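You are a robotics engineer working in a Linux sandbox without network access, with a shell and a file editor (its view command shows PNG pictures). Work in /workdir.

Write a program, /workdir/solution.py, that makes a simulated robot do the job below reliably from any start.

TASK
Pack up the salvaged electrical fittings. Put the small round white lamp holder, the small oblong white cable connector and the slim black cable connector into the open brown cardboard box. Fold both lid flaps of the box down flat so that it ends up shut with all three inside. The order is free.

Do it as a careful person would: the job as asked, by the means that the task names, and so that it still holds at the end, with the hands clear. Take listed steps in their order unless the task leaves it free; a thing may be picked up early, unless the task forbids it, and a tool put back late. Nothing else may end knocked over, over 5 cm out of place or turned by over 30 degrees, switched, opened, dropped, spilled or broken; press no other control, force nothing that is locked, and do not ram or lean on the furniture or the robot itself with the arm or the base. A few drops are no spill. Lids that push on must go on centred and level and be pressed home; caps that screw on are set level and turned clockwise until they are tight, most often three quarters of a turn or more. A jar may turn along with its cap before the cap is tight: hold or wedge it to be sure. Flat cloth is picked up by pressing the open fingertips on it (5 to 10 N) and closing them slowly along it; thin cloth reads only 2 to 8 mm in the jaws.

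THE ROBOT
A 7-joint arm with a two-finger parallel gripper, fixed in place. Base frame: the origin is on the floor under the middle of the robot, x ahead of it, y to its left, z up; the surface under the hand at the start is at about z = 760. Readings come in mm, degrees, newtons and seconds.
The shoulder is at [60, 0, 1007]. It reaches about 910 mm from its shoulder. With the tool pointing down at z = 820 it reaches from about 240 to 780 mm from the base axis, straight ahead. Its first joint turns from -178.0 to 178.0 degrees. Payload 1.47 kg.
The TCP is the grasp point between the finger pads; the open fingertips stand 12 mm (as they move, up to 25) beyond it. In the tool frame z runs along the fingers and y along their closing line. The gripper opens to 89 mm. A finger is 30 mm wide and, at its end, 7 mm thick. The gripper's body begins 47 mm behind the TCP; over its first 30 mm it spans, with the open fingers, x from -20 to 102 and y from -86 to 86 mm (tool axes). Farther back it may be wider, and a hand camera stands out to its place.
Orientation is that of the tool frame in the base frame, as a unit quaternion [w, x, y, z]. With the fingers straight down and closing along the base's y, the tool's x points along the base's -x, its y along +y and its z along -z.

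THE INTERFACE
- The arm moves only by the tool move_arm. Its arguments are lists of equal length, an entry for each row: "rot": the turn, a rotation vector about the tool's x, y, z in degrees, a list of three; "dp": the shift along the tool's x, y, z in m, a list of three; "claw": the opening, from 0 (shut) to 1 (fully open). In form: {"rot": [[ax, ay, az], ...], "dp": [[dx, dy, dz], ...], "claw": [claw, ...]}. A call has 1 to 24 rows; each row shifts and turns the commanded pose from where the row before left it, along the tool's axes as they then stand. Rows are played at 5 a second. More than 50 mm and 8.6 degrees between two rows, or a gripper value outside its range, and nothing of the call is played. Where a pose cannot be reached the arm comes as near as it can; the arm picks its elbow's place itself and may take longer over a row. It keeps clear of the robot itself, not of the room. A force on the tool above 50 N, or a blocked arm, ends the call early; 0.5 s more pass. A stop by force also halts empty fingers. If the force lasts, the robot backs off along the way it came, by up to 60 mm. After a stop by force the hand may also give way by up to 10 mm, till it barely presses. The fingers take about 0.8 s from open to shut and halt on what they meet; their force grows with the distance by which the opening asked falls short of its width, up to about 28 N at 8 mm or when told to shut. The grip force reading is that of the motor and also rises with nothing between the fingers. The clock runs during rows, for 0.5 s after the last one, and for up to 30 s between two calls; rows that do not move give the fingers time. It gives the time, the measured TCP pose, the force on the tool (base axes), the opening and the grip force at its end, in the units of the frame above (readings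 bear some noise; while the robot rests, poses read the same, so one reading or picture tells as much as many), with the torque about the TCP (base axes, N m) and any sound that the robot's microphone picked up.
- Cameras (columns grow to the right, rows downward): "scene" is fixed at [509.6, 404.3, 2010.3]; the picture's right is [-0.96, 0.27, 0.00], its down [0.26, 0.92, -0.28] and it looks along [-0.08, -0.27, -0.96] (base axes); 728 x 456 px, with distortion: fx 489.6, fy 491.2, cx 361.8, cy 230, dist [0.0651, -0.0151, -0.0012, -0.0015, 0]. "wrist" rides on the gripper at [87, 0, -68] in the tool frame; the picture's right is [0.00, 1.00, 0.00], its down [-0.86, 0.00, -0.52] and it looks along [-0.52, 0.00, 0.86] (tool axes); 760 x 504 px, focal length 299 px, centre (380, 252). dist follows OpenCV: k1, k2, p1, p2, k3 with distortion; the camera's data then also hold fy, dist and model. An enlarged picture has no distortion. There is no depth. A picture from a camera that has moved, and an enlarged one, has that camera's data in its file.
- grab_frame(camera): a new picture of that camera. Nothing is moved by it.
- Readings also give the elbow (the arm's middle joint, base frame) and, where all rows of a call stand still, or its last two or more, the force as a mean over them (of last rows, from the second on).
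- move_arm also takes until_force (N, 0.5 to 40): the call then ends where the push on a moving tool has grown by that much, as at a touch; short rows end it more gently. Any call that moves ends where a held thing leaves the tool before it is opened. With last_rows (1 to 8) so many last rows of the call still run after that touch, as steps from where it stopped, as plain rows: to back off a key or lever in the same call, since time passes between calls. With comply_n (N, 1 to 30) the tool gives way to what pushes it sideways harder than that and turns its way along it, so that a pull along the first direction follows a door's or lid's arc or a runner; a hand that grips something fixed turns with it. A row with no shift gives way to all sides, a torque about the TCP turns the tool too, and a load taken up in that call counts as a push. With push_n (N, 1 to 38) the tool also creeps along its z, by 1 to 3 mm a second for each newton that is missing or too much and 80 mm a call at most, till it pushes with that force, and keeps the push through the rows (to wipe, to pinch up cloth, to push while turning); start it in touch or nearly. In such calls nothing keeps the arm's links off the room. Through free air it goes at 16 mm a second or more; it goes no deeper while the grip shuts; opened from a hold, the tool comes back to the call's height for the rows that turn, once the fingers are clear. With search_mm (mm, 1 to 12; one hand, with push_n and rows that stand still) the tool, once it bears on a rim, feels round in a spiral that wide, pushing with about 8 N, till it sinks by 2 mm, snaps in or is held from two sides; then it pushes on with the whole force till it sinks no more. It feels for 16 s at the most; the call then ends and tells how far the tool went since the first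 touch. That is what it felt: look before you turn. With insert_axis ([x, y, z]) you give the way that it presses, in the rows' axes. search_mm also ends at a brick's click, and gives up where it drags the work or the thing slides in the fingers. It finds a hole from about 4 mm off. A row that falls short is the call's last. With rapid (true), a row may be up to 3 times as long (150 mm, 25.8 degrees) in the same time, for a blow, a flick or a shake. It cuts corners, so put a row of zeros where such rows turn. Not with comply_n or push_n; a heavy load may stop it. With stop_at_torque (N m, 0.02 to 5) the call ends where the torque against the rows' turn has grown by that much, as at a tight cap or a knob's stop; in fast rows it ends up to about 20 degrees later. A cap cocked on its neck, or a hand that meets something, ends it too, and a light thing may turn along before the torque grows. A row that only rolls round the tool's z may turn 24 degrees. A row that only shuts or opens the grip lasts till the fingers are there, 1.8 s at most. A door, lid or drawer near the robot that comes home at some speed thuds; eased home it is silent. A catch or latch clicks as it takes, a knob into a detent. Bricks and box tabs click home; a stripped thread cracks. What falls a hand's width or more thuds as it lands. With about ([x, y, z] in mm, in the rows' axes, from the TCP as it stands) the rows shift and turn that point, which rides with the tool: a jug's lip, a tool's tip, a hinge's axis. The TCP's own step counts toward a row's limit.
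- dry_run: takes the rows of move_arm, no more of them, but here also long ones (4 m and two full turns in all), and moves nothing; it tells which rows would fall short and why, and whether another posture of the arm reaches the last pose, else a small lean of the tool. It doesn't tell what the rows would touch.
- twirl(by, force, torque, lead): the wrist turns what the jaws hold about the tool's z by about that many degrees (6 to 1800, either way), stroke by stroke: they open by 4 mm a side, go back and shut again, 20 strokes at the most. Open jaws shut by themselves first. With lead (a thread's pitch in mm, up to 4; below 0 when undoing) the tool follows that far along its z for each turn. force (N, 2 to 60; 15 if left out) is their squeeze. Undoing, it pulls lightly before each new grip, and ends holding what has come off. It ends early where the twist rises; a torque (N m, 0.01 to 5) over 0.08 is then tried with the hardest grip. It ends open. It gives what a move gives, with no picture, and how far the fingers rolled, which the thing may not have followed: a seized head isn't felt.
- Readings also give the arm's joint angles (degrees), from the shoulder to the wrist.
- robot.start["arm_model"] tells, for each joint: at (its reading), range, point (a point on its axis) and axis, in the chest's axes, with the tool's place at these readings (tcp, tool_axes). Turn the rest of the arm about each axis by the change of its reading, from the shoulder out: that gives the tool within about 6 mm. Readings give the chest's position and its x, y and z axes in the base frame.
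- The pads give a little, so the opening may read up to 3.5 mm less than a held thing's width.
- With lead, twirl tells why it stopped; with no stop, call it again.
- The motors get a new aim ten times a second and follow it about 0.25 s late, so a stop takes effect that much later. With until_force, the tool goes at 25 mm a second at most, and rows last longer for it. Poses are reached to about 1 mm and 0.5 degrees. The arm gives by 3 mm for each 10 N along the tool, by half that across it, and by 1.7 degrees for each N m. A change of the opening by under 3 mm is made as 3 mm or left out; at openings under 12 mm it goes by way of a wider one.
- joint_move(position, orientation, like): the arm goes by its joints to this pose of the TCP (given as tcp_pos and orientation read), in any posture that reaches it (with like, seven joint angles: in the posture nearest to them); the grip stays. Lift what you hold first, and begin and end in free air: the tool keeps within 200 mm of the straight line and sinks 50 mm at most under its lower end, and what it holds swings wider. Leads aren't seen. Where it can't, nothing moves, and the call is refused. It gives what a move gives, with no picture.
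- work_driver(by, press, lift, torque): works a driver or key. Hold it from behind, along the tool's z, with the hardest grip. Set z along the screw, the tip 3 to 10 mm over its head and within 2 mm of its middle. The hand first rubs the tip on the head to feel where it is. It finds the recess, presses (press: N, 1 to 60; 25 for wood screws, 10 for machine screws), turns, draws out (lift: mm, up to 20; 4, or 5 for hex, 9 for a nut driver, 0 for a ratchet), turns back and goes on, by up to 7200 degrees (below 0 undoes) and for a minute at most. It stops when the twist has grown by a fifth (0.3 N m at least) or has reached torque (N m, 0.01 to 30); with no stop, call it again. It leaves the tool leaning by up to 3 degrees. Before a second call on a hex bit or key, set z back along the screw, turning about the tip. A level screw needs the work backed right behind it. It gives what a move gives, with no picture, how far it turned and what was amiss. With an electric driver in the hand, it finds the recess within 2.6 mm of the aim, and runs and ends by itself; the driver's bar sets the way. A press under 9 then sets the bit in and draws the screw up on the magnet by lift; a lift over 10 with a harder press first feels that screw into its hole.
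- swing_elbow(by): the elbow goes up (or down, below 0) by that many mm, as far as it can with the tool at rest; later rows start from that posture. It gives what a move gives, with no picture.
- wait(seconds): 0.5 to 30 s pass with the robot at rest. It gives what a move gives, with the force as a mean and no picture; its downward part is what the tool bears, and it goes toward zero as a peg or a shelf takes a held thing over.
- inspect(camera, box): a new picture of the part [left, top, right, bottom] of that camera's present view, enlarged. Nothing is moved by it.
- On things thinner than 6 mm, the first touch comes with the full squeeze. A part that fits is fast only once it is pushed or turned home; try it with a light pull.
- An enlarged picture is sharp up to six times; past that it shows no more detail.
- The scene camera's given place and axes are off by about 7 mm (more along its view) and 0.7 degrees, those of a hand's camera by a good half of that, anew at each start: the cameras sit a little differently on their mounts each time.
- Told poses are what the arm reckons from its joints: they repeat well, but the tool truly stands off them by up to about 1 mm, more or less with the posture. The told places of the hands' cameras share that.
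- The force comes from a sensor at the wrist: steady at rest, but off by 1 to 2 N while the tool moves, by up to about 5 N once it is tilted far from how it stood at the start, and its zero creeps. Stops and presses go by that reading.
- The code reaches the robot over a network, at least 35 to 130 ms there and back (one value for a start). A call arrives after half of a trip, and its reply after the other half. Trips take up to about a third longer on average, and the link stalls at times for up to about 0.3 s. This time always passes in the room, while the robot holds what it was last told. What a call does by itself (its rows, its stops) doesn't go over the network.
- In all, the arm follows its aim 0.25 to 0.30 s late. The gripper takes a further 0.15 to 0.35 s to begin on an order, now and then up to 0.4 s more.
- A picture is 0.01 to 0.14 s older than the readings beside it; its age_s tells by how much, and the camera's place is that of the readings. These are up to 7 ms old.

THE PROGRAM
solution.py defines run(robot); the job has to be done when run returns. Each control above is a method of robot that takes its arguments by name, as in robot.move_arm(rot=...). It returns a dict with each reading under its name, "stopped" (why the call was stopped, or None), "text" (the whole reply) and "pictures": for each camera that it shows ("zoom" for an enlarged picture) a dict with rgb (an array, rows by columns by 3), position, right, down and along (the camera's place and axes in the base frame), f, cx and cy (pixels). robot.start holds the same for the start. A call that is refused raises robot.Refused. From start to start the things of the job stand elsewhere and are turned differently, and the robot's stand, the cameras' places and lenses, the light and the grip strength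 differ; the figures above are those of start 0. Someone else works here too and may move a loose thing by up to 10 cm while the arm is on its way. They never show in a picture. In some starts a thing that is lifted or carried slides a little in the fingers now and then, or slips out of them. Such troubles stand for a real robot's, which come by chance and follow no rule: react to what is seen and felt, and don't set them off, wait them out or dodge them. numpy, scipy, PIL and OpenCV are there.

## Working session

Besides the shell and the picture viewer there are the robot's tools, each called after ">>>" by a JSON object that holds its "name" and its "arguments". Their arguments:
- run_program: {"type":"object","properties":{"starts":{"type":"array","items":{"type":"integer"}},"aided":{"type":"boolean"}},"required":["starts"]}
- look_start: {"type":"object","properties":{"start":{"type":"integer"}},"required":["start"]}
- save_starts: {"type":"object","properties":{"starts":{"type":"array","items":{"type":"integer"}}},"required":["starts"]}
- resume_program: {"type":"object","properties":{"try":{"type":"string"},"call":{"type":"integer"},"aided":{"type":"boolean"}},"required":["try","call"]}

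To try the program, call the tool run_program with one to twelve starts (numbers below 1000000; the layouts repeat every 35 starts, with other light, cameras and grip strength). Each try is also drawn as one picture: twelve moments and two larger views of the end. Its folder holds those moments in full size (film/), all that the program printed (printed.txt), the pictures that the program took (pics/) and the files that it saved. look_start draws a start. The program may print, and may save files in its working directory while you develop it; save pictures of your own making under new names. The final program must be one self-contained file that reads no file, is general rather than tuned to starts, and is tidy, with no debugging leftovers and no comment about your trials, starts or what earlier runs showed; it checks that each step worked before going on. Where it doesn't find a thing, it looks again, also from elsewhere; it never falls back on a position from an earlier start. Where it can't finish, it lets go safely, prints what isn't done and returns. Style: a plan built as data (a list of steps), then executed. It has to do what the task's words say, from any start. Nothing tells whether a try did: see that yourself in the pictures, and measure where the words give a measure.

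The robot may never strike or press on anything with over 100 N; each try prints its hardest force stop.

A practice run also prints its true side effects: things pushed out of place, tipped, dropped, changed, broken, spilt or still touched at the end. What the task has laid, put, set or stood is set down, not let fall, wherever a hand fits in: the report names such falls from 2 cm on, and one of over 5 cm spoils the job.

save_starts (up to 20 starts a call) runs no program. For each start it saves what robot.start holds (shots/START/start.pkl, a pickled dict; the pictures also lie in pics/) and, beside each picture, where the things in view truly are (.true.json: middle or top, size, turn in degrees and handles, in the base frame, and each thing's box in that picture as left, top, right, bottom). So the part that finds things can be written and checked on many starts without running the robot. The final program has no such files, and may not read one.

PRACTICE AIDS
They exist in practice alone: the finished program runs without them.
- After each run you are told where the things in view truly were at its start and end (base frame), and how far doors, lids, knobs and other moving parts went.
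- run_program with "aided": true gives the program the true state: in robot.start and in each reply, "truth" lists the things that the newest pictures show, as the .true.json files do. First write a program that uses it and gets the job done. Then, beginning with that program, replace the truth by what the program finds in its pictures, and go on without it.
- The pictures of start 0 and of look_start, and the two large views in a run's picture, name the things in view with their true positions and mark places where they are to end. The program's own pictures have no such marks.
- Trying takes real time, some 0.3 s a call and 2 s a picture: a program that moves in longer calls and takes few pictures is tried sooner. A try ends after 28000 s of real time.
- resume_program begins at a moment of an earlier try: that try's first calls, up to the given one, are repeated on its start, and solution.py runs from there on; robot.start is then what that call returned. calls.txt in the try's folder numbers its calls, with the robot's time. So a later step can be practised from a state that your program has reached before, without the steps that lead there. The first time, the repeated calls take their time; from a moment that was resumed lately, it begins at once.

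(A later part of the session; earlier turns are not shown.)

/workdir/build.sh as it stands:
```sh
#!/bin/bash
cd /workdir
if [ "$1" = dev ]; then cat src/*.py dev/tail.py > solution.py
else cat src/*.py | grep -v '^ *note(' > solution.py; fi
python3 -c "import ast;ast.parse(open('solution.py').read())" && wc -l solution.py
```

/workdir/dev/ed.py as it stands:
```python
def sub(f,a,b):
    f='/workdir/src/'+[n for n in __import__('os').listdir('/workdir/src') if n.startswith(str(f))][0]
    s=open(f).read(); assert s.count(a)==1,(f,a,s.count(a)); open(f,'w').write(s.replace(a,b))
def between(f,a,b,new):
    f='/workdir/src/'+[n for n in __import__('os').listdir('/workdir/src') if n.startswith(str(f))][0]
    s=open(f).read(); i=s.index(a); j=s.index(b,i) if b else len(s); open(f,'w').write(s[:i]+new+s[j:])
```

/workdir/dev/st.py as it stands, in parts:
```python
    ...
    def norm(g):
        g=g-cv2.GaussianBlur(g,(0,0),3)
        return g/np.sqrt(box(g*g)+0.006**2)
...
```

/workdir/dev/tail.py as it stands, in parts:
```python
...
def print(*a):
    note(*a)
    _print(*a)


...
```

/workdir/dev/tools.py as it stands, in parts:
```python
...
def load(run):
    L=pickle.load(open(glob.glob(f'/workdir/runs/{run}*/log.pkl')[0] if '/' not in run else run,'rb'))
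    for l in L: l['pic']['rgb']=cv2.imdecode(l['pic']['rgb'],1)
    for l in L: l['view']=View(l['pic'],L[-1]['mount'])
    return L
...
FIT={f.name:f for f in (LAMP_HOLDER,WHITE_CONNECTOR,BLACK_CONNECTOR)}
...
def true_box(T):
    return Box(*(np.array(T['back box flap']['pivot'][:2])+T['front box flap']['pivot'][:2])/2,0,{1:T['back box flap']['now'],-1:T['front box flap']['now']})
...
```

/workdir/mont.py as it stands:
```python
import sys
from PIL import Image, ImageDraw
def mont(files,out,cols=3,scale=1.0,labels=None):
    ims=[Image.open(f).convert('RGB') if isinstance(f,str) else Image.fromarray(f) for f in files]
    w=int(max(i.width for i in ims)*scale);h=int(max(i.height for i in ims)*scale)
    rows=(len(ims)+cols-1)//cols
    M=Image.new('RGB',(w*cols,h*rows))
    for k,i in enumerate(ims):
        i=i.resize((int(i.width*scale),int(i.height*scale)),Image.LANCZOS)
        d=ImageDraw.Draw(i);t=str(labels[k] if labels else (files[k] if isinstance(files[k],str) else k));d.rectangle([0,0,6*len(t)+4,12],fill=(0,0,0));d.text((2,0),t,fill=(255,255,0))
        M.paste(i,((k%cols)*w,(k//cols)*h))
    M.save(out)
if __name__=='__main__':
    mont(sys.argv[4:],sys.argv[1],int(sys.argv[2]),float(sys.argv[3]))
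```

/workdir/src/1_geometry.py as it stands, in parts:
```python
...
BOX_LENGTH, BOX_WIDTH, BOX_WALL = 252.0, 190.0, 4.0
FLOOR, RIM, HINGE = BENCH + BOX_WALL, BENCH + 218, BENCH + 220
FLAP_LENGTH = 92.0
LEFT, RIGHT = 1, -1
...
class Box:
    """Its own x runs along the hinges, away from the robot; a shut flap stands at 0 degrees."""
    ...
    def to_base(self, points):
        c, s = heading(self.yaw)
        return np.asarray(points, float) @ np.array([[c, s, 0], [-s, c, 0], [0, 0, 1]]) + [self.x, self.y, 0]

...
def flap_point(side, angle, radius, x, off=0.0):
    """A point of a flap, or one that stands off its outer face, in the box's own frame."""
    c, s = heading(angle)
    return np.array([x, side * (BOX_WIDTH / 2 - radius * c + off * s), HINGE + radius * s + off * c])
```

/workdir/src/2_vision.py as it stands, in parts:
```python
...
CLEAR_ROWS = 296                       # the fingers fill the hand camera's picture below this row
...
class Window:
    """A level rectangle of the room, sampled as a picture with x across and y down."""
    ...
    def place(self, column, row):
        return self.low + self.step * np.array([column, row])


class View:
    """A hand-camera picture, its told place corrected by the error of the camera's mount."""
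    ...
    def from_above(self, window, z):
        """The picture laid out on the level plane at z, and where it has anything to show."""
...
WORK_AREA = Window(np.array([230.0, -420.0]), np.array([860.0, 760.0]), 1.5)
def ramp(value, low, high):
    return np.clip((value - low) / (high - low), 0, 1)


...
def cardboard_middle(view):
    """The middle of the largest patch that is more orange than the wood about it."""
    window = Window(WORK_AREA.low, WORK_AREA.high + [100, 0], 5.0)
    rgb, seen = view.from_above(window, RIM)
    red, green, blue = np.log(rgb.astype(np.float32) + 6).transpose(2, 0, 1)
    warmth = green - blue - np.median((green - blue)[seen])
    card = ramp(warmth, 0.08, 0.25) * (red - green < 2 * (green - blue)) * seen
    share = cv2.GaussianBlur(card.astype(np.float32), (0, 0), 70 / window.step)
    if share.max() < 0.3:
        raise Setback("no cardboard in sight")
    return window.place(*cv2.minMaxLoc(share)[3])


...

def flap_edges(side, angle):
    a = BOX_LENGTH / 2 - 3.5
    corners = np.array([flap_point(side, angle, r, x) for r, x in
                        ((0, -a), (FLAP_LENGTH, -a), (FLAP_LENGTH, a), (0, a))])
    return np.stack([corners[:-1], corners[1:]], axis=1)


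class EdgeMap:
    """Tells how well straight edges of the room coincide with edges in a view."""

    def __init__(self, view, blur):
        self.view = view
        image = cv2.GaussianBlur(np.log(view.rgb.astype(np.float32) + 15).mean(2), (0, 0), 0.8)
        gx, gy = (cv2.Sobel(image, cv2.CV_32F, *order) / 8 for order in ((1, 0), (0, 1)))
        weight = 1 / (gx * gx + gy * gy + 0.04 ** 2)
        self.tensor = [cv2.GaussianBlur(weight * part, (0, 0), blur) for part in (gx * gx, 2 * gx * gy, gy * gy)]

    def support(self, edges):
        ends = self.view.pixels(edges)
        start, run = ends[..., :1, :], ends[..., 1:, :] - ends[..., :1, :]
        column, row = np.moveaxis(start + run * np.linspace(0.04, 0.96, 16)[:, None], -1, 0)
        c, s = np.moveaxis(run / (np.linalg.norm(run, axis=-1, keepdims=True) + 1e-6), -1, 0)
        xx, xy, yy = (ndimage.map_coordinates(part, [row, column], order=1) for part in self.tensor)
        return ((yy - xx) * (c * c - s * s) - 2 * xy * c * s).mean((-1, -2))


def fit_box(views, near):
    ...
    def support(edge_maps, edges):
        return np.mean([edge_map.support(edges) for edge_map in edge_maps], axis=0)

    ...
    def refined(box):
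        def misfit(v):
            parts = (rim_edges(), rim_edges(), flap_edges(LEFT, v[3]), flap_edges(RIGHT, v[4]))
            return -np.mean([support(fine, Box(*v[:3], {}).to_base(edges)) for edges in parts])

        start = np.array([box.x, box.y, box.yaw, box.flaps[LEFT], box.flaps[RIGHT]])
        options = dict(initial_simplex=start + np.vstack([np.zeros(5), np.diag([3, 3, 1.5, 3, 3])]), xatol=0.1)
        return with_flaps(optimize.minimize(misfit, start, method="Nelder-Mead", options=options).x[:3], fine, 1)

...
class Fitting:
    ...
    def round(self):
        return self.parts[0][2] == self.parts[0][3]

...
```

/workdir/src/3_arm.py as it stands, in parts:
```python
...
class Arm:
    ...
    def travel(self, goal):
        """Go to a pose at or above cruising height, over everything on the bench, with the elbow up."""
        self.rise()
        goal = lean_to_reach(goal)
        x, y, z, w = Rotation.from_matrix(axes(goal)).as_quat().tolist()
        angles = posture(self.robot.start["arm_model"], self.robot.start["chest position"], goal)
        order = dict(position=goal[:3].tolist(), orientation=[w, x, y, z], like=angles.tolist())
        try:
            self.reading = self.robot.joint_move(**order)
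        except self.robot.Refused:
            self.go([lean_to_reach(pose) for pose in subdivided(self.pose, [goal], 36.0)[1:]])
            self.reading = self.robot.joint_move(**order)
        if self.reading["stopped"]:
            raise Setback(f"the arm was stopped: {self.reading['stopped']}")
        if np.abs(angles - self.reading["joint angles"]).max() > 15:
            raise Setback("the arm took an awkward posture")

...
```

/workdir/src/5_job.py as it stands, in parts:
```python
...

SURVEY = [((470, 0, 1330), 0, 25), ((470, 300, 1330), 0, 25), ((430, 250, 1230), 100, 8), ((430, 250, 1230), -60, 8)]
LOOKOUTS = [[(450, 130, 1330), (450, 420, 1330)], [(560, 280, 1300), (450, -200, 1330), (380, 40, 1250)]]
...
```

```bash
cd /workdir; head -12 runs/011_start7/trace.txt | cut -c1-150; head -20 runs/011_start10/trace.txt | grep -v pic | cut -c1-150; n=$(grep -n -m1 'flap resists' runs/011_start8/trace.txt | cut -d: -f1); sed -n "$((n-4)),$((n+12))p" runs/011_start8/trace.txt | grep -v pic | cut -c1-170; grep -h '^box' runs/011_start[89]/trace.txt | cut -c4- | tr -s ' ' | tail -22 | paste - -; grep -h -c REFUSED runs/011*/trace.txt | paste -s
```

```text
    #1 joint_move 0  3.4 [420.0, -0.6, 1231.4] w 88.9 f [-0.1, -1.1, 0.0] J [-1, -36, 0, 114, 1, 77, 0]  
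    #2 grab_frame pic 0
    #3 joint_move 0  5.5 [420.1, 300.9, 1232.0] w 88.9 f [-0.3, -1.4, 0.1] J [47, -11, 2, 92, -18, 83, 49]  
    #4 grab_frame pic 1
    #5 joint_move 0  9.1 [443.0, 174.1, 1150.8] w 88.9 f [0.4, 0.1, 0.0] J [21, -10, -1, 98, 8, 91, -80]  
    #6 grab_frame pic 2
    #7 joint_move 0  13.7 [391.2, 316.6, 1150.4] w 88.9 f [-0.1, -0.2, -0.1] J [33, 0, 15, 86, -8, 96, 108]  
Setback (survey the bench): the arm took an awkward posture
    #8 joint_move 0  16.7 [419.6, -0.5, 1231.4] w 88.9 f [-0.5, -1.6, 0.0] J [0, -36, 0, 114, 0, 77, 0]  
    #9 grab_frame pic 3
    #10 joint_move 0  19.5 [420.0, 299.9, 1231.7] w 88.9 f [-0.3, -1.4, 0.2] J [46, -11, 2, 92, -18, 82, 48]  
    #11 grab_frame pic 4
    #1 joint_move 0  3.6 [420.3, 0.4, 1231.5] w 88.8 f [0.5, 0.1, 0.6] J [0, -36, 0, 114, 0, 78, 0]  
    #3 joint_move 0  6.3 [420.5, 299.4, 1231.3] w 88.8 f [0.4, 0.0, 0.5] J [47, -11, 2, 93, -18, 82, 48]  
    #5 joint_move 0  10.5 [443.5, 175.0, 1150.7] w 88.8 f [-0.1, 0.3, 0.2] J [21, -11, -1, 99, 8, 90, -80]  
    #7 joint_move 0  15.0 [391.4, 317.0, 1150.2] w 88.8 f [0.2, -0.2, 0.2] J [36, 0, 12, 86, -8, 96, 107]  
Setback (survey the bench): no cardboard in sight
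    #9 joint_move 0  18.9 [419.9, -0.2, 1231.4] w 88.8 f [0.4, -0.4, 0.3] J [0, -36, 0, 114, 0, 77, 0]  
    #11 joint_move 0  21.5 [419.9, 299.0, 1231.6] w 88.8 f [0.3, 0.3, 0.3] J [46, -11, 2, 92, -18, 82, 48]  
    #13 joint_move 0  25.8 [443.5, 174.5, 1150.7] w 88.8 f [0.2, 0.2, -0.3] J [19, -10, 0, 98, 8, 91, -80]  
    #15 joint_move 0  30.3 [391.4, 317.0, 1151.0] w 88.8 f [0.2, 0.0, 0.1] J [31, 1, 17, 86, -8, 96, 107]  
Setback (survey the bench): the arm took an awkward posture
    #16 joint_move 0  33.2 [419.7, 0.0, 1231.8] w 88.8 f [0.1, 0.2, 0.7] J [0, -36, 0, 114, 0, 78, 0]  
    #18 joint_move 0  35.9 [419.7, 299.3, 1231.5] w 88.8 f [0.4, -0.2, 0.5] J [47, -11, 2, 92, -18, 82, 49]  
box [ 661.83 -130.01    0.13    0.57] {1: 5.0, -1: 3.0} [0.42, 0.31, 0.28]
    #132 move_arm 3  281.8 [551.7, -181.0, 1281.6] w 0.0 f [-0.3, 0.7, -0.7] J [-12, 0, -13, 72, 11, 85, -24]  
    #133 joint_move 0  283.1 [602.4, -254.0, 1144.2] w 0.0 f [0.7, 0.4, -1.1] J [-25, 29, 0, 49, 0, 98, -25]  
    #134 move_arm 16 F 286.8 [601.4, -251.9, 1086.8] w 0.0 f [0.5, -0.5, 0.0] J [-25, 27, 0, 60, 0, 92, -25] stopped in row 4: the force on the tool changed by as much as
Setback (fold the right flap down): the flap resists
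    #135 move_arm 2  287.8 [601.8, -252.0, 1144.0] w 0.0 f [0.7, -0.4, -0.6] J [-25, 28, 0, 51, 0, 97, -25]  
    #136 joint_move 0  289.3 [551.4, -79.2, 1281.6] w 0.0 f [-0.1, 0.6, -0.5] J [-16, -6, 4, 80, 5, 82, -12]  
    #138 joint_move 0  290.5 [551.4, -180.6, 1282.2] w 0.0 f [-0.5, 0.1, -0.6] J [-22, 0, -3, 72, 10, 84, -24]  
box [ 661.97 -129.99    0.09    0.57] {1: 5.0, -1: 3.0} [0.43, 0.3, 0.28]
    #140 move_arm 3  294.6 [551.6, -180.0, 1281.3] w 0.0 f [-0.7, 0.8, -0.7] J [-22, 0, -3, 73, 10, 84, -24]  
    #141 joint_move 0  296.0 [601.8, -253.3, 1145.1] w 0.0 f [-0.2, 0.1, 0.2] J [-25, 28, 0, 50, 0, 98, -25]  
    #142 move_arm 16 F 299.6 [602.2, -253.1, 1086.5] w 0.0 f [0.0, -0.1, 0.0] J [-25, 28, 0, 60, 0, 92, -25] stopped in row 4: the force on the tool changed by as much as
Setback (fold the right flap down): the flap resists
    #143 move_arm 2  300.8 [602.8, -252.2, 1144.5] w 0.0 f [-0.1, 0.0, 0.3] J [-25, 29, -1, 50, 1, 98, -25]  
    #144 joint_move 0  303.1 [552.3, -80.5, 1281.3] w 0.0 f [-0.4, 0.5, -0.9] J [-16, -6, 4, 80, 6, 82, -12]  
 [ 662.29 -131.38 0.34 0.62] {1: 100.0, -1: 101.0} [0.44, 0.38, 0.35]	 [ 662.21 -130.87 0.28 0.62] {1: 100.0, -1: 101.0} [0.43, 0.34, 0.33]
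 [ 661.83 -130.68 0.01 0.63] {1: 99.0, -1: 3.0} [0.46, 0.38, 0.34]	 [ 661.46 -130.86 0.13 0.64] {1: 100.0, -1: 100.0} [0.46, 0.38, 0.34]
 [ 661.7 -130.89 0.15 0.64] {1: 100.0, -1: 3.0} [0.47, 0.37, 0.34]	 [ 661.6 -130.6 0.09 0.64] {1: 99.0, -1: 3.0} [0.47, 0.38, 0.34]
 [ 662.05 -131.15 0.28 0.64] {1: 100.0, -1: 101.0} [0.47, 0.38, 0.34]	 [ 661.87 -130.9 0.17 0.63] {1: 100.0, -1: 3.0} [0.45, 0.37, 0.34]
 [ 661.83 -130.01 0.13 0.57] {1: 5.0, -1: 3.0} [0.42, 0.31, 0.28]	 [ 661.97 -129.99 0.09 0.57] {1: 5.0, -1: 3.0} [0.43, 0.3, 0.28]
 [ 661.84 -129.85 -0. 0.58] {1: 4.0, -1: 3.0} [0.43, 0.31, 0.3]	 [ 661.69 -129.96 0.12 0.57] {1: 5.0, -1: 3.0} [0.43, 0.31, 0.3]
 [ 660.28 -180.22 0.02 0.61] {1: 1.0, -1: 2.0} [0.45, 0.34, 0.32]	 [ 660.85 -180.01 0.05 0.6 ] {1: 99.0, -1: 100.0} [0.43, 0.34, 0.3]
 [ 660.72 -180.58 0. 0.64] {1: 100.0, -1: 2.0} [0.47, 0.37, 0.33]	 [ 660.4 -180.1 0.05 0.59] {1: 99.0, -1: 100.0} [0.42, 0.34, 0.3]
 [ 661.06 -179.78 0.05 0.63] {1: 99.0, -1: 2.0} [0.46, 0.37, 0.36]	 [ 660.61 -180.5 0. 0.63] {1: 99.0, -1: 2.0} [0.47, 0.37, 0.32]
 [ 660.66 -180.39 0.01 0.63] {1: 100.0, -1: 3.0} [0.46, 0.37, 0.37]	 [ 660.63 -180.35 0.02 0.64] {1: 100.0, -1: 2.0} [0.47, 0.37, 0.34]
 [ 660.35 -179.34 0.06 0.6 ] {1: 4.0, -1: 101.0} [0.41, 0.3, 0.29]	 [ 660.36 -180.03 0.06 0.54] {1: 4.0, -1: 4.0} [0.37, 0.24, 0.21]
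1	0	1	0	1	1
```

```bash
cd /workdir; grep -h -B1 -A2 REFUSED runs/011*/trace.txt | grep -v TRUTH | cut -c1-210 | head -12; python3 - <<'E'
exec(open('/workdir/dev/tools.py').read())
def card(view):
    window = Window(WORK_AREA.low, WORK_AREA.high + [100, 0], 5.0)
    rgb, seen = view.from_above(window, RIM)
    red, green, blue = np.log(rgb.astype(np.float32) + 6).transpose(2, 0, 1)
    warmth = green - blue - np.median((green - blue)[seen])
    c = ramp(warmth, 0.08, 0.25) * (red - green < 2 * (green - blue)) * seen
    share = cv2.GaussianBlur(c.astype(np.float32), (0, 0), 70 / window.step)
    return round(float(share.max()),2), window.place(*cv2.minMaxLoc(share)[3])
for d in sorted(glob.glob('runs/01[01]_*')):
    L=load(d+'/log.pkl'); b=true_box(L[0]['truth']); s,p=card(View(L[0]['pic'],L[-1]['mount'],CLEAR_ROWS)); print(d[14:],s,p-[b.x,b.y],end='; ')
A=load('011_start10'); B=load('011_start8')
mont([A[0]['pic']['rgb'],B[-1]['pic']['rgb'],B[-2]['pic']['rgb']],'viz/m.png',3,0.6)
E
```

```text
box [ 659.19 -129.72   -0.06    0.65] {1: 99.0, -1: 100.0} [0.46, 0.36, 0.32]
    #94 joint_move REFUSED it found no way there; nothing moved
    #95 move_arm 19  198.8 [711.5, -148.0, 1145.3] w 40.8 f [0.3, 0.1, -0.1] J [-15, 31, 3, 51, -2, 81, -147]  
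--
box [661.57 -80.36   0.23   0.64] {1: 99.0, -1: 2.0} [0.47, 0.38, 0.35]
    #100 joint_move REFUSED it found no way there; nothing moved
    #101 move_arm 19  203.6 [713.3, -97.1, 1146.1] w 40.2 f [0.2, 0.0, 0.3] J [-10, 32, 3, 48, -2, 85, -143]  
--
box [ 661.6  -130.6     0.09    0.64] {1: 99.0, -1: 3.0} [0.47, 0.38, 0.34]
    #108 joint_move REFUSED it found no way there; nothing moved
    #109 move_arm 19  221.3 [713.6, -149.1, 1144.6] w 40.8 f [-0.6, -0.1, -0.9] J [-15, 32, 4, 50, -3, 82, -147]  
--
1 0.34 [-35.  30.]; 2 0.36 [-35.  20.]; 3 0.4 [-35.  30.]; 4 0.41 [-40.  35.]; 5 0.43 [-35.  25.]; 6 0.39 [-30.  30.]; 1 0.35 [-35.  30.]; 10 0.29 [-70.  25.]; 4 0.41 [-35.  35.]; 7 0.38 [-35.  20.]; 8 0.4 [-30.  20.]; 9 0.37 [-40.   5.]; 
```

View /workdir/viz/m.png

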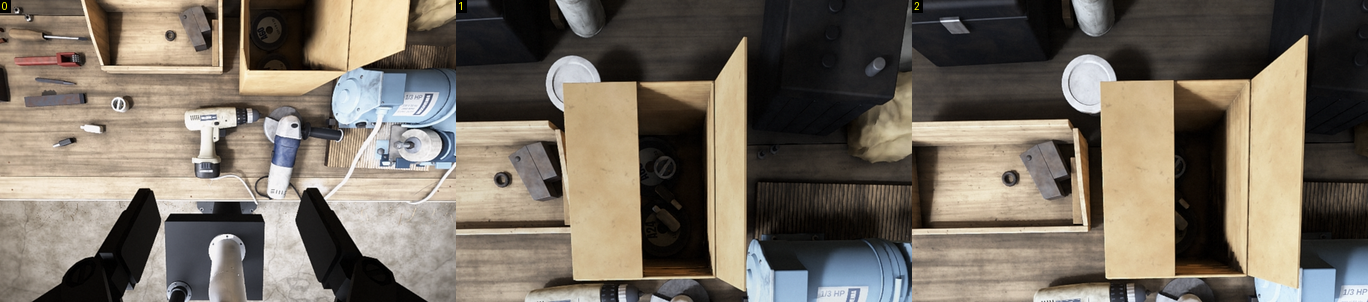

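```bash
cd /workdir; cat >> dev/tools.py <<'E'
def boxpairs(pattern):
    for d in sorted(glob.glob(f'/workdir/runs/{pattern}')):
        L=load(d+'/log.pkl'); pics=[]
        for line in open(d+'/trace.txt'):
            if ' pic ' in line: pics.append(int(line.split()[-1]))
            if line.startswith('box') and 'back box flap' in L[pics[-1]]['truth']:
                yield d[14:]+':%d'%pics[-1],[L[i]['view'] for i in pics[-2:]],true_box(L[pics[-1]]['truth']),np.array(line[line.index('[')+1:line.index(']')].split(),float)
E
python3 - <<'E'
exec(open('/workdir/dev/tools.py').read())
D=[(tag,[EdgeMap(v,1.6) for v in V],tb,f) for tag,V,tb,f in list(boxpairs('011_*'))[::2]]
def edges(side,angle,a,Lf,off,r0):
    c=np.array([flap_point(side,angle,r,x,off) for r,x in ((r0,-a),(Lf,-a),(Lf,a),(r0,a))]); return np.stack([c[:-1],c[1:]],1)
def per(p,opened):
    out=[]
    for tag,M,tb,f in D:
        b=Box(*f[:3],{})
        for side in (1,-1):
            if (tb.flaps[side]>50)==opened:
                out.append(np.mean([m.support(b.to_base(edges(side,tb.flaps[side],*p))[:,None]) for m in M],0))
    return np.mean(out,0)
for opened in (True,False):
    print('open' if opened else 'shut',np.round(per((122.5,92,0,0),opened),2))
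    r=optimize.minimize(lambda p:-per((*p,0),opened).mean(),[122.5,92,0],method='Nelder-Mead',options=dict(initial_simplex=np.array([122.5,92,0])+np.vstack([np.zeros(3),np.eye(3)*1.5]),xatol=.1,fatol=.003))
    print('   ',np.round(r.x,1),np.round(per((*r.x,0),opened),2))
for w in ((1,1,1),(1,3,1),(1,6,1)):
    mg=[]
    for tag,M,tb,f in D:
        b=Box(*f[:3],{}); A=np.arange(0,151)
        for side in (1,-1):
            s=np.mean([m.support(b.to_base([flap_edges(side,a) for a in A])[:,:,None]) for m in M],0)@w/sum(w)
            ok=abs(A-tb.flaps[side])<10; mg.append((round(s[ok].max()-s[~ok].max(),2),int(A[~ok][s[~ok].argmax()]),tb.flaps[side],int(A[ok][s[ok].argmax()])))
    print(w,[tuple(float(v) for v in x) for x in sorted(mg)[:5]])
E
```

```text
open [0.31 0.68 0.51]
    [ 1.239e+02  9.310e+01 -1.000e-01] [0.42 0.7  0.65]
shut [0.23 0.73 0.14]
    [125.6  92.7  -0.7] [0.75 0.79 0.63]
(1, 1, 1) [(-0.1, 2.0, 100.0, 100.0), (-0.08, 2.0, 100.0, 100.0), (-0.06, 1.0, 100.0, 100.0), (-0.04, 2.0, 100.0, 100.0), (-0.03, 3.0, 100.0, 100.0)]
(1, 3, 1) [(0.15, 10.0, -0.0, 3.0), (0.16, 10.0, -0.0, 3.0), (0.17, 10.0, -0.0, 3.0), (0.17, 10.0, -0.0, 3.0), (0.18, 10.0, -0.0, 3.0)]
(1, 6, 1) [(0.21, 10.0, -0.0, 2.0), (0.22, 10.0, -0.0, 1.0), (0.22, 10.0, -0.0, 2.0), (0.23, 10.0, -0.0, 2.0), (0.23, 10.0, -0.0, 2.0)]
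```

```bash
cd /workdir; python3 - <<'E'
exec(open('/workdir/dev/ed.py').read())
sub(1,'FLAP_LENGTH = 92.0','FLAP_LENGTH = 93.0')
between(2,'def flap_edges','class EdgeMap','''def flap_edges(side, angle):
    """A flap's two ends and its free edge, which tells most about its angle and so counts threefold."""
    a = BOX_LENGTH / 2 - 1.5
    corners = np.array([flap_point(side, angle, r, x) for r, x in
                        ((0, -a), (FLAP_LENGTH, -a), (FLAP_LENGTH, a), (0, a))])
    return corners[np.array([(0, 1), (2, 3)] + [(1, 2)] * 3)]


''')
sub(2,'share.max() < 0.3','share.max() < 0.15')
sub(3,'''        if np.abs(angles - self.reading["joint angles"]).max() > 15:''','''        if np.abs(angles - self.reading["joint angles"])[3:].max() > 10:''')
sub(5,'SURVEY = [((470, 0, 1330), 0, 25), ((470, 300, 1330), 0, 25), ((430, 250, 1230), 100, 8), ((430, 250, 1230), -60, 8)]','''SURVEY = [((500, -50, 1380), 0, 42), ((470, 0, 1330), 0, 25), ((470, 300, 1330), 0, 25),
          ((430, 250, 1230), 100, 8), ((430, 250, 1230), -60, 8)]''')
E
./build.sh dev
cat > dev/sum.sh <<'E'
#!/bin/bash
# compact summary of a run's traces
for d in /workdir/runs/$1*; do echo "== ${d##*/}"; grep -E 'TRUTH|^again|^grip|^down|^grasp|^Setback|heard|leant|hardest|REFUSED|seen' $d/trace.txt | python3 -c "
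import sys,re
out=[]
for l in sys.stdin:
    l=l.strip(); n=re.findall(r'-?\d+\.?\d*',l)
    if l.startswith('TRUTH'):
        if '$2' and 1: out.append(('L' if 'lamp' in l else l[6].upper())+'(%d,%d,%d)t%s'%(*map(float,n[3:6]),n[7] if len(n)>7 else ''))
    elif l.startswith('seen'): out.append('seen '+n[0])
    elif l.startswith('again'): out.append('ag '+n[0])
    elif l.startswith('grasp'): out.append('lean %d gap %s'%((float(n[4])**2+float(n[5])**2)**.5,n[-1]))
    elif l.startswith('grip'): out.append('w'+n[0])
    elif l.startswith('down'): out.append('down '+n[2]+' |')
    elif 'REFUSED' in l: out.append('REF')
    elif l.startswith('Setback'): out.append('!!'+l[l.index(':')+1:])
    else: out.append(l.split()[0]+l[l.index('{'):][:60])
print(' '.join(out)[:1500])"; done
E
chmod +x dev/sum.sh
```

```text
957 solution.py
```

>>> {"name": "run_program", "arguments": {"starts": [10,11,12,14,16,17], "aided": true}}

```text
start 10: the program ran to its end; ended at 285 s after 128 calls; force stops 0; side effects: none; picture: runs/012_start10/film.png
truly, at the start (base frame, mm): white lamp holder middle [551.0, 326.0, 772.0], turned 77.0 degrees; cardboard box top [710.0, -130.0, 764.0], turned 0.0 degrees; white cable connector middle [480.0, 421.0, 769.0], turned 172.0 degrees; black cable connector middle [434.0, 514.0, 767.0], turned 108.0 degrees; back box flap middle [710.0, -26.0, 1025.0], turned to 100.0 degrees (shut 0.0, open 150.0); front box flap middle [710.0, -234.0, 1025.0], turned to 100.0 degrees (shut 0.0, open 150.0); drill direction switch middle [495.0, 32.0, 809.0], slid to 0.0 (shut 0.0, open 5.0); electric drill middle [442.0, 50.0, 797.0], turned -90.0 degrees; drill trigger middle [469.0, 16.0, 793.0], slid to -0.0 (shut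 0.0, open 8.0)
truly, at the end (base frame, mm): white lamp holder middle [763.0, -148.0, 782.0], turned -177.0 degrees; white cable connector middle [668.0, -145.0, 779.0], turned 135.0 degrees; black cable connector middle [718.0, -143.0, 777.0], turned 45.0 degrees; back box flap middle [710.0, -81.0, 981.0], turned to -0.0 degrees (shut 0.0, open 150.0); front box flap middle [710.0, -179.0, 981.0], turned to -0.0 degrees (shut 0.0, open 150.0); bench grinder switch middle [491.0, -326.0, 888.0], turned to 0.0 degrees (shut 0.0, open 60.0)
truly, parts that move: back box flap turns from 0 (shut) to 150 (open) degrees: 100 at the start, -0 to 100 on the way, -0 at the end; front box flap turns from 0 (shut) to 150 (open) degrees: 100 at the start, -0 to 100.1 on the way, -0 at the end; drill direction switch slides from 0 (shut) to 5 (open) mm: 0 at the start, 0 to 0 on the way, 0 at the end; drill trigger slides from 0 (shut) to 8 (open) mm: -0 at the start, -0 to -0 on the way, -0 at the end; spindle lock button slides from 0 (shut) to 3 (open) mm: -0 at the start, -0 to -0 on the way, -0 at the end; angle grinder switch slides from 0 (shut) to 9 (open) mm: -0 at the start, -0 to -0 on the way, -0 at the end; drill torque collar turns from 0 (shut) to 120 (open) degrees: 0 at the start, 0 to 0 on the way, 0 at the end; drill chuck turns from 0 (shut) to 360 (open) degrees: 0 at the start, 0 to 0 on the way, 0 at the end
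Done.

start 11: the program ran to its end; ended at 293 s after 128 calls; force stops 0; side effects: none; picture: runs/012_start11/film.png
truly, at the start (base frame, mm): white lamp holder middle [508.0, 330.0, 772.0], turned -91.0 degrees; cardboard box top [660.0, -130.0, 764.0], turned 0.0 degrees; white cable connector middle [391.0, 322.0, 769.0], turned 137.0 degrees; black cable connector middle [438.0, 493.0, 767.0], turned 82.0 degrees; back box flap middle [660.0, -26.0, 1025.0], turned to 100.0 degrees (shut 0.0, open 150.0); front box flap middle [660.0, -234.0, 1025.0], turned to 100.0 degrees (shut 0.0, open 150.0); spindle lock button middle [439.0, -179.0, 844.0], slid to -0.0 (shut 0.0, open 3.0); angle grinder switch middle [358.0, -130.0, 817.0], slid to -0.0 (shut 0.0, open 9.0); bench grinder switch middle [441.0, -326.0, 888.0], turned to 0.0 degrees (shut 0.0, open 60.0); angle grinder middle [346.0, -217.0, 806.0], turned -90.0 degrees; drill direction switch middle [445.0, 32.0, 809.0], slid to 0.0 (shut 0.0, open 5.0); drill chuck middle [471.0, -71.0, 790.0], turned to 0.0 degrees (shut 0.0, open 360.0); drill trigger middle [419.0, 16.0, 793.0], slid to -0.0 (shut 0.0, open 8.0); drill torque collar middle [468.0, -37.0, 790.0], turned to 0.0 degrees (shut 0.0, open 120.0); electric drill middle [392.0, 50.0, 797.0], turned -90.0 degrees
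truly, at the end (base frame, mm): back box flap middle [660.0, -81.0, 981.0], turned to -0.0 degrees (shut 0.0, open 150.0); front box flap middle [660.0, -179.0, 981.0], turned to -0.0 degrees (shut 0.0, open 150.0); bench grinder switch middle [441.0, -326.0, 888.0], turned to 0.0 degrees (shut 0.0, open 60.0); cardboard box middle [660.0, -130.0, 869.0], turned 0.0 degrees
truly, parts that move: back box flap turns from 0 (shut) to 150 (open) degrees: 100 at the start, -0 to 100 on the way, -0 at the end; front box flap turns from 0 (shut) to 150 (open) degrees: 100 at the start, -0 to 100.1 on the way, -0 at the end; spindle lock button slides from 0 (shut) to 3 (open) mm: -0 at the start, -0 to -0 on the way, -0 at the end; angle grinder switch slides from 0 (shut) to 9 (open) mm: -0 at the start, -0 to -0 on the way, -0 at the end; bench grinder switch turns from 0 (shut) to 60 (open) degrees: 0 at the start, 0 to 0 on the way, 0 at the end; drill direction switch slides from 0 (shut) to 5 (open) mm: 0 at the start, 0 to 0 on the way, 0 at the end; drill chuck turns from 0 (shut) to 360 (open) degrees: 0 at the start, 0 to 0 on the way, 0 at the end; drill trigger slides from 0 (shut) to 8 (open) mm: -0 at the start, -0 to -0 on the way, -0 at the end
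Done.

start 12: the program ran to its end; ended at 286 s after 128 calls; force stops 0; side effects: none; picture: runs/012_start12/film.png
truly, at the start (base frame, mm): white lamp holder middle [590.0, 376.0, 772.0], turned 120.0 degrees; cardboard box top [710.0, -80.0, 764.0], turned 0.0 degrees; white cable connector middle [366.0, 491.0, 769.0], turned -121.0 degrees; black cable connector middle [539.0, 439.0, 767.0], turned 162.0 degrees; back box flap middle [710.0, 24.0, 1025.0], turned to 100.0 degrees (shut 0.0, open 150.0); front box flap middle [710.0, -184.0, 1025.0], turned to 100.0 degrees (shut 0.0, open 150.0)
truly, at the end (base frame, mm): white lamp holder middle [758.0, -94.0, 782.0], turned -147.0 degrees; black cable connector middle [708.0, -102.0, 777.0], turned -135.0 degrees; back box flap middle [710.0, -31.0, 981.0], turned to -0.0 degrees (shut 0.0, open 150.0); front box flap middle [710.0, -129.0, 981.0], turned to -0.0 degrees (shut 0.0, open 150.0); bench grinder switch middle [491.0, -276.0, 888.0], turned to 0.0 degrees (shut 0.0, open 60.0); cardboard box middle [710.0, -80.0, 869.0], turned 0.0 degrees
truly, parts that move: back box flap turns from 0 (shut) to 150 (open) degrees: 100 at the start, -0 to 100 on the way, -0 at the end; front box flap turns from 0 (shut) to 150 (open) degrees: 100 at the start, -0 to 100.1 on the way, -0 at the end; spindle lock button slides from 0 (shut) to 3 (open) mm: -0 at the start, -0 to -0 on the way, -0 at the end; bench grinder switch turns from 0 (shut) to 60 (open) degrees: 0 at the start, 0 to 0 on the way, 0 at the end; angle grinder switch slides from 0 (shut) to 9 (open) mm: -0 at the start, -0 to -0 on the way, -0 at the end; drill direction switch slides from 0 (shut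) to 5 (open) mm: 0 at the start, 0 to 0 on the way, 0 at the end; drill trigger slides from 0 (shut) to 8 (open) mm: -0 at the start, -0 to -0 on the way, -0 at the end; drill torque collar turns from 0 (shut) to 120 (open) degrees: 0 at the start, 0 to 0 on the way, 0 at the end
Done.

start 14: the program ran to its end; ended at 271 s after 128 calls; force stops 0; side effects: none; picture: runs/012_start14/film.png
truly, at the start (base frame, mm): white lamp holder middle [555.0, 35.0, 772.0], turned -24.0 degrees; cardboard box top [660.0, -180.0, 764.0], turned 0.0 degrees; white cable connector middle [445.0, 300.0, 769.0], turned -59.0 degrees; black cable connector middle [550.0, 271.0, 767.0], turned 141.0 degrees; back box flap middle [660.0, -76.0, 1025.0], turned to 100.0 degrees (shut 0.0, open 150.0); front box flap middle [660.0, -284.0, 1025.0], turned to 100.0 degrees (shut 0.0, open 150.0)
truly, at the end (base frame, mm): back box flap middle [660.0, -131.0, 981.0], turned to -0.0 degrees (shut 0.0, open 150.0); front box flap middle [660.0, -229.0, 981.0], turned to -0.0 degrees (shut 0.0, open 150.0); bench grinder switch middle [441.0, -376.0, 888.0], turned to 0.0 degrees (shut 0.0, open 60.0); cardboard box middle [660.0, -180.0, 869.0], turned 0.0 degrees
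truly, parts that move: back box flap turns from 0 (shut) to 150 (open) degrees: 100 at the start, -0 to 100 on the way, -0 at the end; front box flap turns from 0 (shut) to 150 (open) degrees: 100 at the start, -0 to 100.1 on the way, -0 at the end; drill direction switch slides from 0 (shut) to 5 (open) mm: 0 at the start, 0 to 0 on the way, 0 at the end; drill trigger slides from 0 (shut) to 8 (open) mm: -0 at the start, -0 to -0 on the way, -0 at the end; drill torque collar turns from 0 (shut) to 120 (open) degrees: 0 at the start, 0 to 0 on the way, 0 at the end; bench grinder switch turns from 0 (shut) to 60 (open) degrees: 0 at the start, 0 to 0 on the way, 0 at the end; spindle lock button slides from 0 (shut) to 3 (open) mm: -0 at the start, -0 to -0 on the way, -0 at the end; drill chuck turns from 0 (shut) to 360 (open) degrees: 0 at the start, 0 to 0 on the way, 0 at the end
Done.

start 16: the program ran to its end; ended at 299 s after 140 calls; force stops 0; side effects: none; picture: runs/012_start16/film.png
truly, at the start (base frame, mm): white lamp holder middle [496.0, 242.0, 772.0], turned 94.0 degrees; cardboard box top [660.0, -130.0, 764.0], turned 0.0 degrees; white cable connector middle [373.0, 328.0, 769.0], turned -89.0 degrees; black cable connector middle [404.0, 495.0, 767.0], turned 53.0 degrees; back box flap middle [660.0, -26.0, 1025.0], turned to 100.0 degrees (shut 0.0, open 150.0); front box flap middle [660.0, -234.0, 1025.0], turned to 100.0 degrees (shut 0.0, open 150.0)
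truly, at the end (base frame, mm): white lamp holder middle [713.0, -148.0, 782.0], turned -161.0 degrees; white cable connector middle [612.0, -149.0, 779.0], turned -37.0 degrees; black cable connector middle [669.0, -143.0, 777.0], turned 45.0 degrees; back box flap middle [660.0, -81.0, 981.0], turned to -0.0 degrees (shut 0.0, open 150.0); front box flap middle [660.0, -179.0, 981.0], turned to -0.0 degrees (shut 0.0, open 150.0); bench grinder switch middle [441.0, -326.0, 888.0], turned to 0.0 degrees (shut 0.0, open 60.0); cardboard box middle [660.0, -130.0, 869.0], turned 0.0 degrees
truly, parts that move: back box flap turns from 0 (shut) to 150 (open) degrees: 100 at the start, -0 to 100 on the way, -0 at the end; front box flap turns from 0 (shut) to 150 (open) degrees: 100 at the start, -0 to 100.1 on the way, -0 at the end; spindle lock button slides from 0 (shut) to 3 (open) mm: -0 at the start, -0 to -0 on the way, -0 at the end; drill direction switch slides from 0 (shut) to 5 (open) mm: 0 at the start, 0 to 0 on the way, 0 at the end; drill trigger slides from 0 (shut) to 8 (open) mm: -0 at the start, -0 to -0 on the way, -0 at the end; angle grinder switch slides from 0 (shut) to 9 (open) mm: -0 at the start, -0 to -0 on the way, -0 at the end; drill torque collar turns from 0 (shut) to 120 (open) degrees: 0 at the start, 0 to 0 on the way, 0 at the end; drill chuck turns from 0 (shut) to 360 (open) degrees: 0 at the start, 0 to 0 on the way, 0 at the end
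Done.

start 17: the program ran to its end; ended at 278 s after 128 calls; force stops 0; side effects: none; picture: runs/012_start17/film.png
truly, at the start (base frame, mm): white lamp holder middle [498.0, 455.0, 772.0], turned -15.0 degrees; cardboard box top [660.0, -80.0, 764.0], turned 0.0 degrees; white cable connector middle [375.0, 266.0, 769.0], turned -10.0 degrees; black cable connector middle [538.0, 285.0, 767.0], turned -132.0 degrees; back box flap middle [660.0, 24.0, 1025.0], turned to 100.0 degrees (shut 0.0, open 150.0); front box flap middle [660.0, -184.0, 1025.0], turned to 100.0 degrees (shut 0.0, open 150.0); bench grinder switch middle [441.0, -276.0, 888.0], turned to 0.0 degrees (shut 0.0, open 60.0); spindle lock button middle [439.0, -129.0, 844.0], slid to -0.0 (shut 0.0, open 3.0)
truly, at the end (base frame, mm): white lamp holder middle [716.0, -101.0, 782.0], turned 77.0 degrees; white cable connector middle [614.0, -100.0, 779.0], turned -38.0 degrees; black cable connector middle [661.0, -104.0, 777.0], turned -135.0 degrees; back box flap middle [660.0, -31.0, 981.0], turned to -0.0 degrees (shut 0.0, open 150.0); front box flap middle [660.0, -129.0, 981.0], turned to -0.0 degrees (shut 0.0, open 150.0); bench grinder switch middle [441.0, -276.0, 888.0], turned to 0.0 degrees (shut 0.0, open 60.0); cardboard box middle [660.0, -80.0, 869.0], turned 0.0 degrees
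truly, parts that move: back box flap turns from 0 (shut) to 150 (open) degrees: 100 at the start, -0 to 100 on the way, -0 at the end; front box flap turns from 0 (shut) to 150 (open) degrees: 100 at the start, -0 to 100.1 on the way, -0 at the end; bench grinder switch turns from 0 (shut) to 60 (open) degrees: 0 at the start, 0 to 0 on the way, 0 at the end; spindle lock button slides from 0 (shut) to 3 (open) mm: -0 at the start, -0 to -0 on the way, -0 at the end; angle grinder switch slides from 0 (shut) to 9 (open) mm: -0 at the start, -0 to -0 on the way, -0 at the end; drill direction switch slides from 0 (shut) to 5 (open) mm: 0 at the start, 0 to 0 on the way, 0 at the end; drill trigger slides from 0 (shut) to 8 (open) mm: -0 at the start, -0 to -0 on the way, -0 at the end; drill torque collar turns from 0 (shut) to 120 (open) degrees: 0 at the start, 0 to 0 on the way, 0 at the end
Done.
```

```bash
cd /workdir; mkdir -p keep; cp -r src keep/src_012; dev/sum.sh 012; dev/sum.sh 012_start16 t; grep -h '^box' runs/012*/trace.txt | python3 -c "
import sys,re,numpy as np
a=np.array([[float(x) for x in re.findall(r'-?\d+\.?\d*',l)] for l in sys.stdin]); print('quality',a[:,3].min(),np.median(a[:,3]),'flaps',sorted(set(a[:,5])|set(a[:,7])),'margin',(a[:,8]-a[:,9]).min())" | sed 's/np.float64//g'; grep -h '^leads' runs/012*/trace.txt | cut -c7-110 | tr -d ' ' | paste - -
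```

```text
== 012_start10
seen 0.84 lean 0 gap 12.0 ag 0.89 w22.0 down 12.8 | seen 0.8 lean 0 gap 12.0 ag 0.83 w18.0 down 18.4 | seen 0.93 lean 0 gap 12.0 ag 0.85 w40.8 REF down 12.8 | #114{'heard': 'thud', 'stopped in row 11': "the force on the too #123{'heard': 'thud', 'stopped in row 13': "the force on the too
== 012_start11
seen 0.8 lean 0 gap 12.0 ag 0.81 w21.9 down 12.3 | seen 0.72 lean 0 gap 12.0 ag 0.85 w18.0 down 11.4 | seen 0.95 lean 0 gap 12.0 ag 0.87 w40.8 REF down 12.3 | #114{'heard': 'thud', 'stopped in row 12': "the force on the too #123{'heard': 'thud', 'stopped in row 13': "the force on the too
== 012_start12
seen 0.88 lean 0 gap 12.0 ag 0.77 w22.0 down 19. | seen 0.8 lean 0 gap 12.0 ag 0.53 w18.0 down 18.5 | seen 0.93 lean 0 gap 12.0 ag 0.88 w40.9 REF down 18.3 | #114{'heard': 'thud', 'stopped in row 13': "the force on the too #123{'heard': 'thud', 'stopped in row 13': "the force on the too
== 012_start14
seen 0.81 lean 0 gap 12.0 ag 0.82 w22.0 down 12.3 | seen 0.78 lean 0 gap 11.3 ag 0.49 w18.0 down 12.8 | seen 0.94 lean 0 gap 9.5 ag 0.87 w40.7 REF down 11.6 |
== 012_start16
seen 0.78 lean 0 gap 12.0 ag 0.82 w22.0 down 13. | seen 0.47 seen 0.39 seen 0.38 seen 0.34 seen 0.21 seen 0.51 seen 0.37 seen 0.27 seen 0.26 seen 0.07 seen 0.69 lean 0 gap 12.0 ag 0.74 w18.1 down 11.2 | seen 0.95 lean 0 gap 12.0 ag 0.8 w40.7 REF down 13.2 | #126{'heard': 'thud', 'stopped in row 13': "the force on the too
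== 012_start17
seen 0.84 lean 0 gap 12.0 ag 0.86 w21.8 down 12.1 | seen 0.63 lean 0 gap 12.0 ag 0.73 w17.9 down 15. | seen 0.91 lean 0 gap 12.0 ag 0.85 w40.6 REF down 9.3 | #114{'heard': 'thud', 'stopped in row 13': "the force on the too #123{'heard': 'thud', 'stopped in row 12': "the force on the too
== 012_start16
seen 0.78 lean 0 gap 12.0 ag 0.82 w22.0 W(372,330,1125)t0 W(555,-80,1262)t25 W(556,-179,1262)t25 W(613,-150,1126)t0 W(613,-151,812)t0 W(614,-151,779)t1 down 13. | seen 0.47 seen 0.39 seen 0.38 seen 0.34 seen 0.21 seen 0.51 seen 0.37 seen 0.27 seen 0.26 seen 0.07 seen 0.69 lean 0 gap 12.0 ag 0.74 w18.1 B(404,495,1125)t3 B(564,-80,1267)t25 B(564,-179,1266)t25 B(671,-144,1126)t8 B(669,-144,811)t0 B(669,-143,777)t0 down 11.2 | seen 0.95 lean 0 gap 12.0 ag 0.8 w40.7 L(495,239,1128)t0 L(556,-80,1267)t25 L(556,-179,1267)t25 REF L(718,-150,1130)t17 L(712,-147,815)t0 L(713,-148,782)t0 down 13.2 | #126{'heard': 'thud', 'stopped in row 13': "the force on the too
quality 0.57 0.71 flaps [(1.0), (2.0), (3.0), (99.0), (100.0), (101.0), (102.0)] margin 0.07999999999999996
[[0.87,478.5,415.5],[0.83,478.5,416.5],[0.49,498.5,111.5],[0.42,507.0,-199.5]]	[[0.71,438.0,505.0],[0.53,333.5,41.0],[0.52,334.0,10.0],[0.5,352.0,77.0]]
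[[0.87,551.5,326.0],[0.85,551.0,325.5],[0.3,430.5,60.0]]	[[0.84,386.0,316.5],[0.72,387.5,317.5],[0.48,441.0,-126.0],[0.47,448.5,109.5]]
[[0.66,439.0,481.5],[0.59,302.0,73.0],[0.45,413.5,-271.0],[0.42,298.0,23.5]]	[[0.9,509.5,329.5],[0.9,510.5,329.0],[0.35,380.5,59.5]]
[[0.86,370.0,489.0],[0.8,370.0,490.0],[0.49,489.5,-73.5],[0.46,498.0,163.5]]	[[0.78,547.0,435.0],[0.6,352.5,126.5],[0.59,546.0,434.0],[0.52,333.5,63.5]]
[[0.82,588.0,376.0],[0.8,589.0,376.0]]	[[0.9,451.0,303.5],[0.75,451.0,305.5],[0.44,257.0,-304.5],[0.43,447.0,61.0]]
[[0.79,558.0,265.0],[0.75,558.0,265.0],[0.53,278.5,-16.0],[0.48,476.5,-107.5]]	[[0.84,555.5,36.0],[0.51,552.5,46.5],[0.4,260.5,533.0],[0.35,254.0,-296.5]]
[[0.84,378.5,328.5],[0.76,378.5,330.5],[0.48,446.0,111.0],[0.42,440.0,-122.0]]	[[0.58,278.0,9.5],[0.56,299.0,75.5],[0.54,397.0,486.5],[0.52,278.0,37.5]]
[[0.92,497.0,242.0],[0.76,495.5,242.0],[0.31,379.5,61.0],[0.31,256.0,-271.5]]	[[0.82,376.5,271.5],[0.53,375.0,259.5],[0.44,442.0,-74.0],[0.42,606.0,128.5]]
[[0.75,545.5,291.5],[0.62,301.0,125.0],[0.61,546.5,292.0],[0.47,280.0,62.0]]	[[0.91,500.0,453.5],[0.83,500.0,454.5],[0.34,259.5,530.0],[0.31,366.0,112.5]]
```

```bash
cd /workdir; grep -E 'TRUTH .*, 7[67][0-9].0\] -> .*, 7[67][0-9].0\]|TRUTH (card|wood|elec|burr)' runs/01*/trace.txt | grep -v -E 'start[246]/' | cut -c6-140 | head; python3 - <<'E'
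exec(open('/workdir/dev/tools.py').read())
# any other thing moved between first and last sight?
for d in sorted(glob.glob('runs/01[12]_*')):
    L=load(d+'/log.pkl'); first={}
    for l in L:
        for n,t in l['truth'].items(): first.setdefault(n,t['centre'])
    mv=[(n,first[n],t['centre']) for n,t in L[-1]['truth'].items() if np.linalg.norm(np.subtract(first[n],t['centre']))>4 and n not in FIT and 'flap' not in n and not any(k in n for k in('nut','bolt','disc','washer'))]
    if mv: print(d,mv[:3])
def pic_before(run,key,k):
    d=glob.glob(f'runs/{run}*')[0]; last=None; out=[]
    for line in open(d+'/trace.txt'):
        if ' pic ' in line: last=int(line.split()[-1])
        if line.strip().startswith(key) and last not in out: out.append(last)
    return load(run)[out[k]]['pic']['rgb']
mont([pic_before('012_start12','again',1),pic_before('012_start14','again',1),pic_before('012_start16','seen',1),pic_before('012_start16','seen',3),pic_before('012_start17','seen',1),pic_before('012_start16','leads',1)],'viz/m.png',3,0.62)
E
```

```text
(no output)
```

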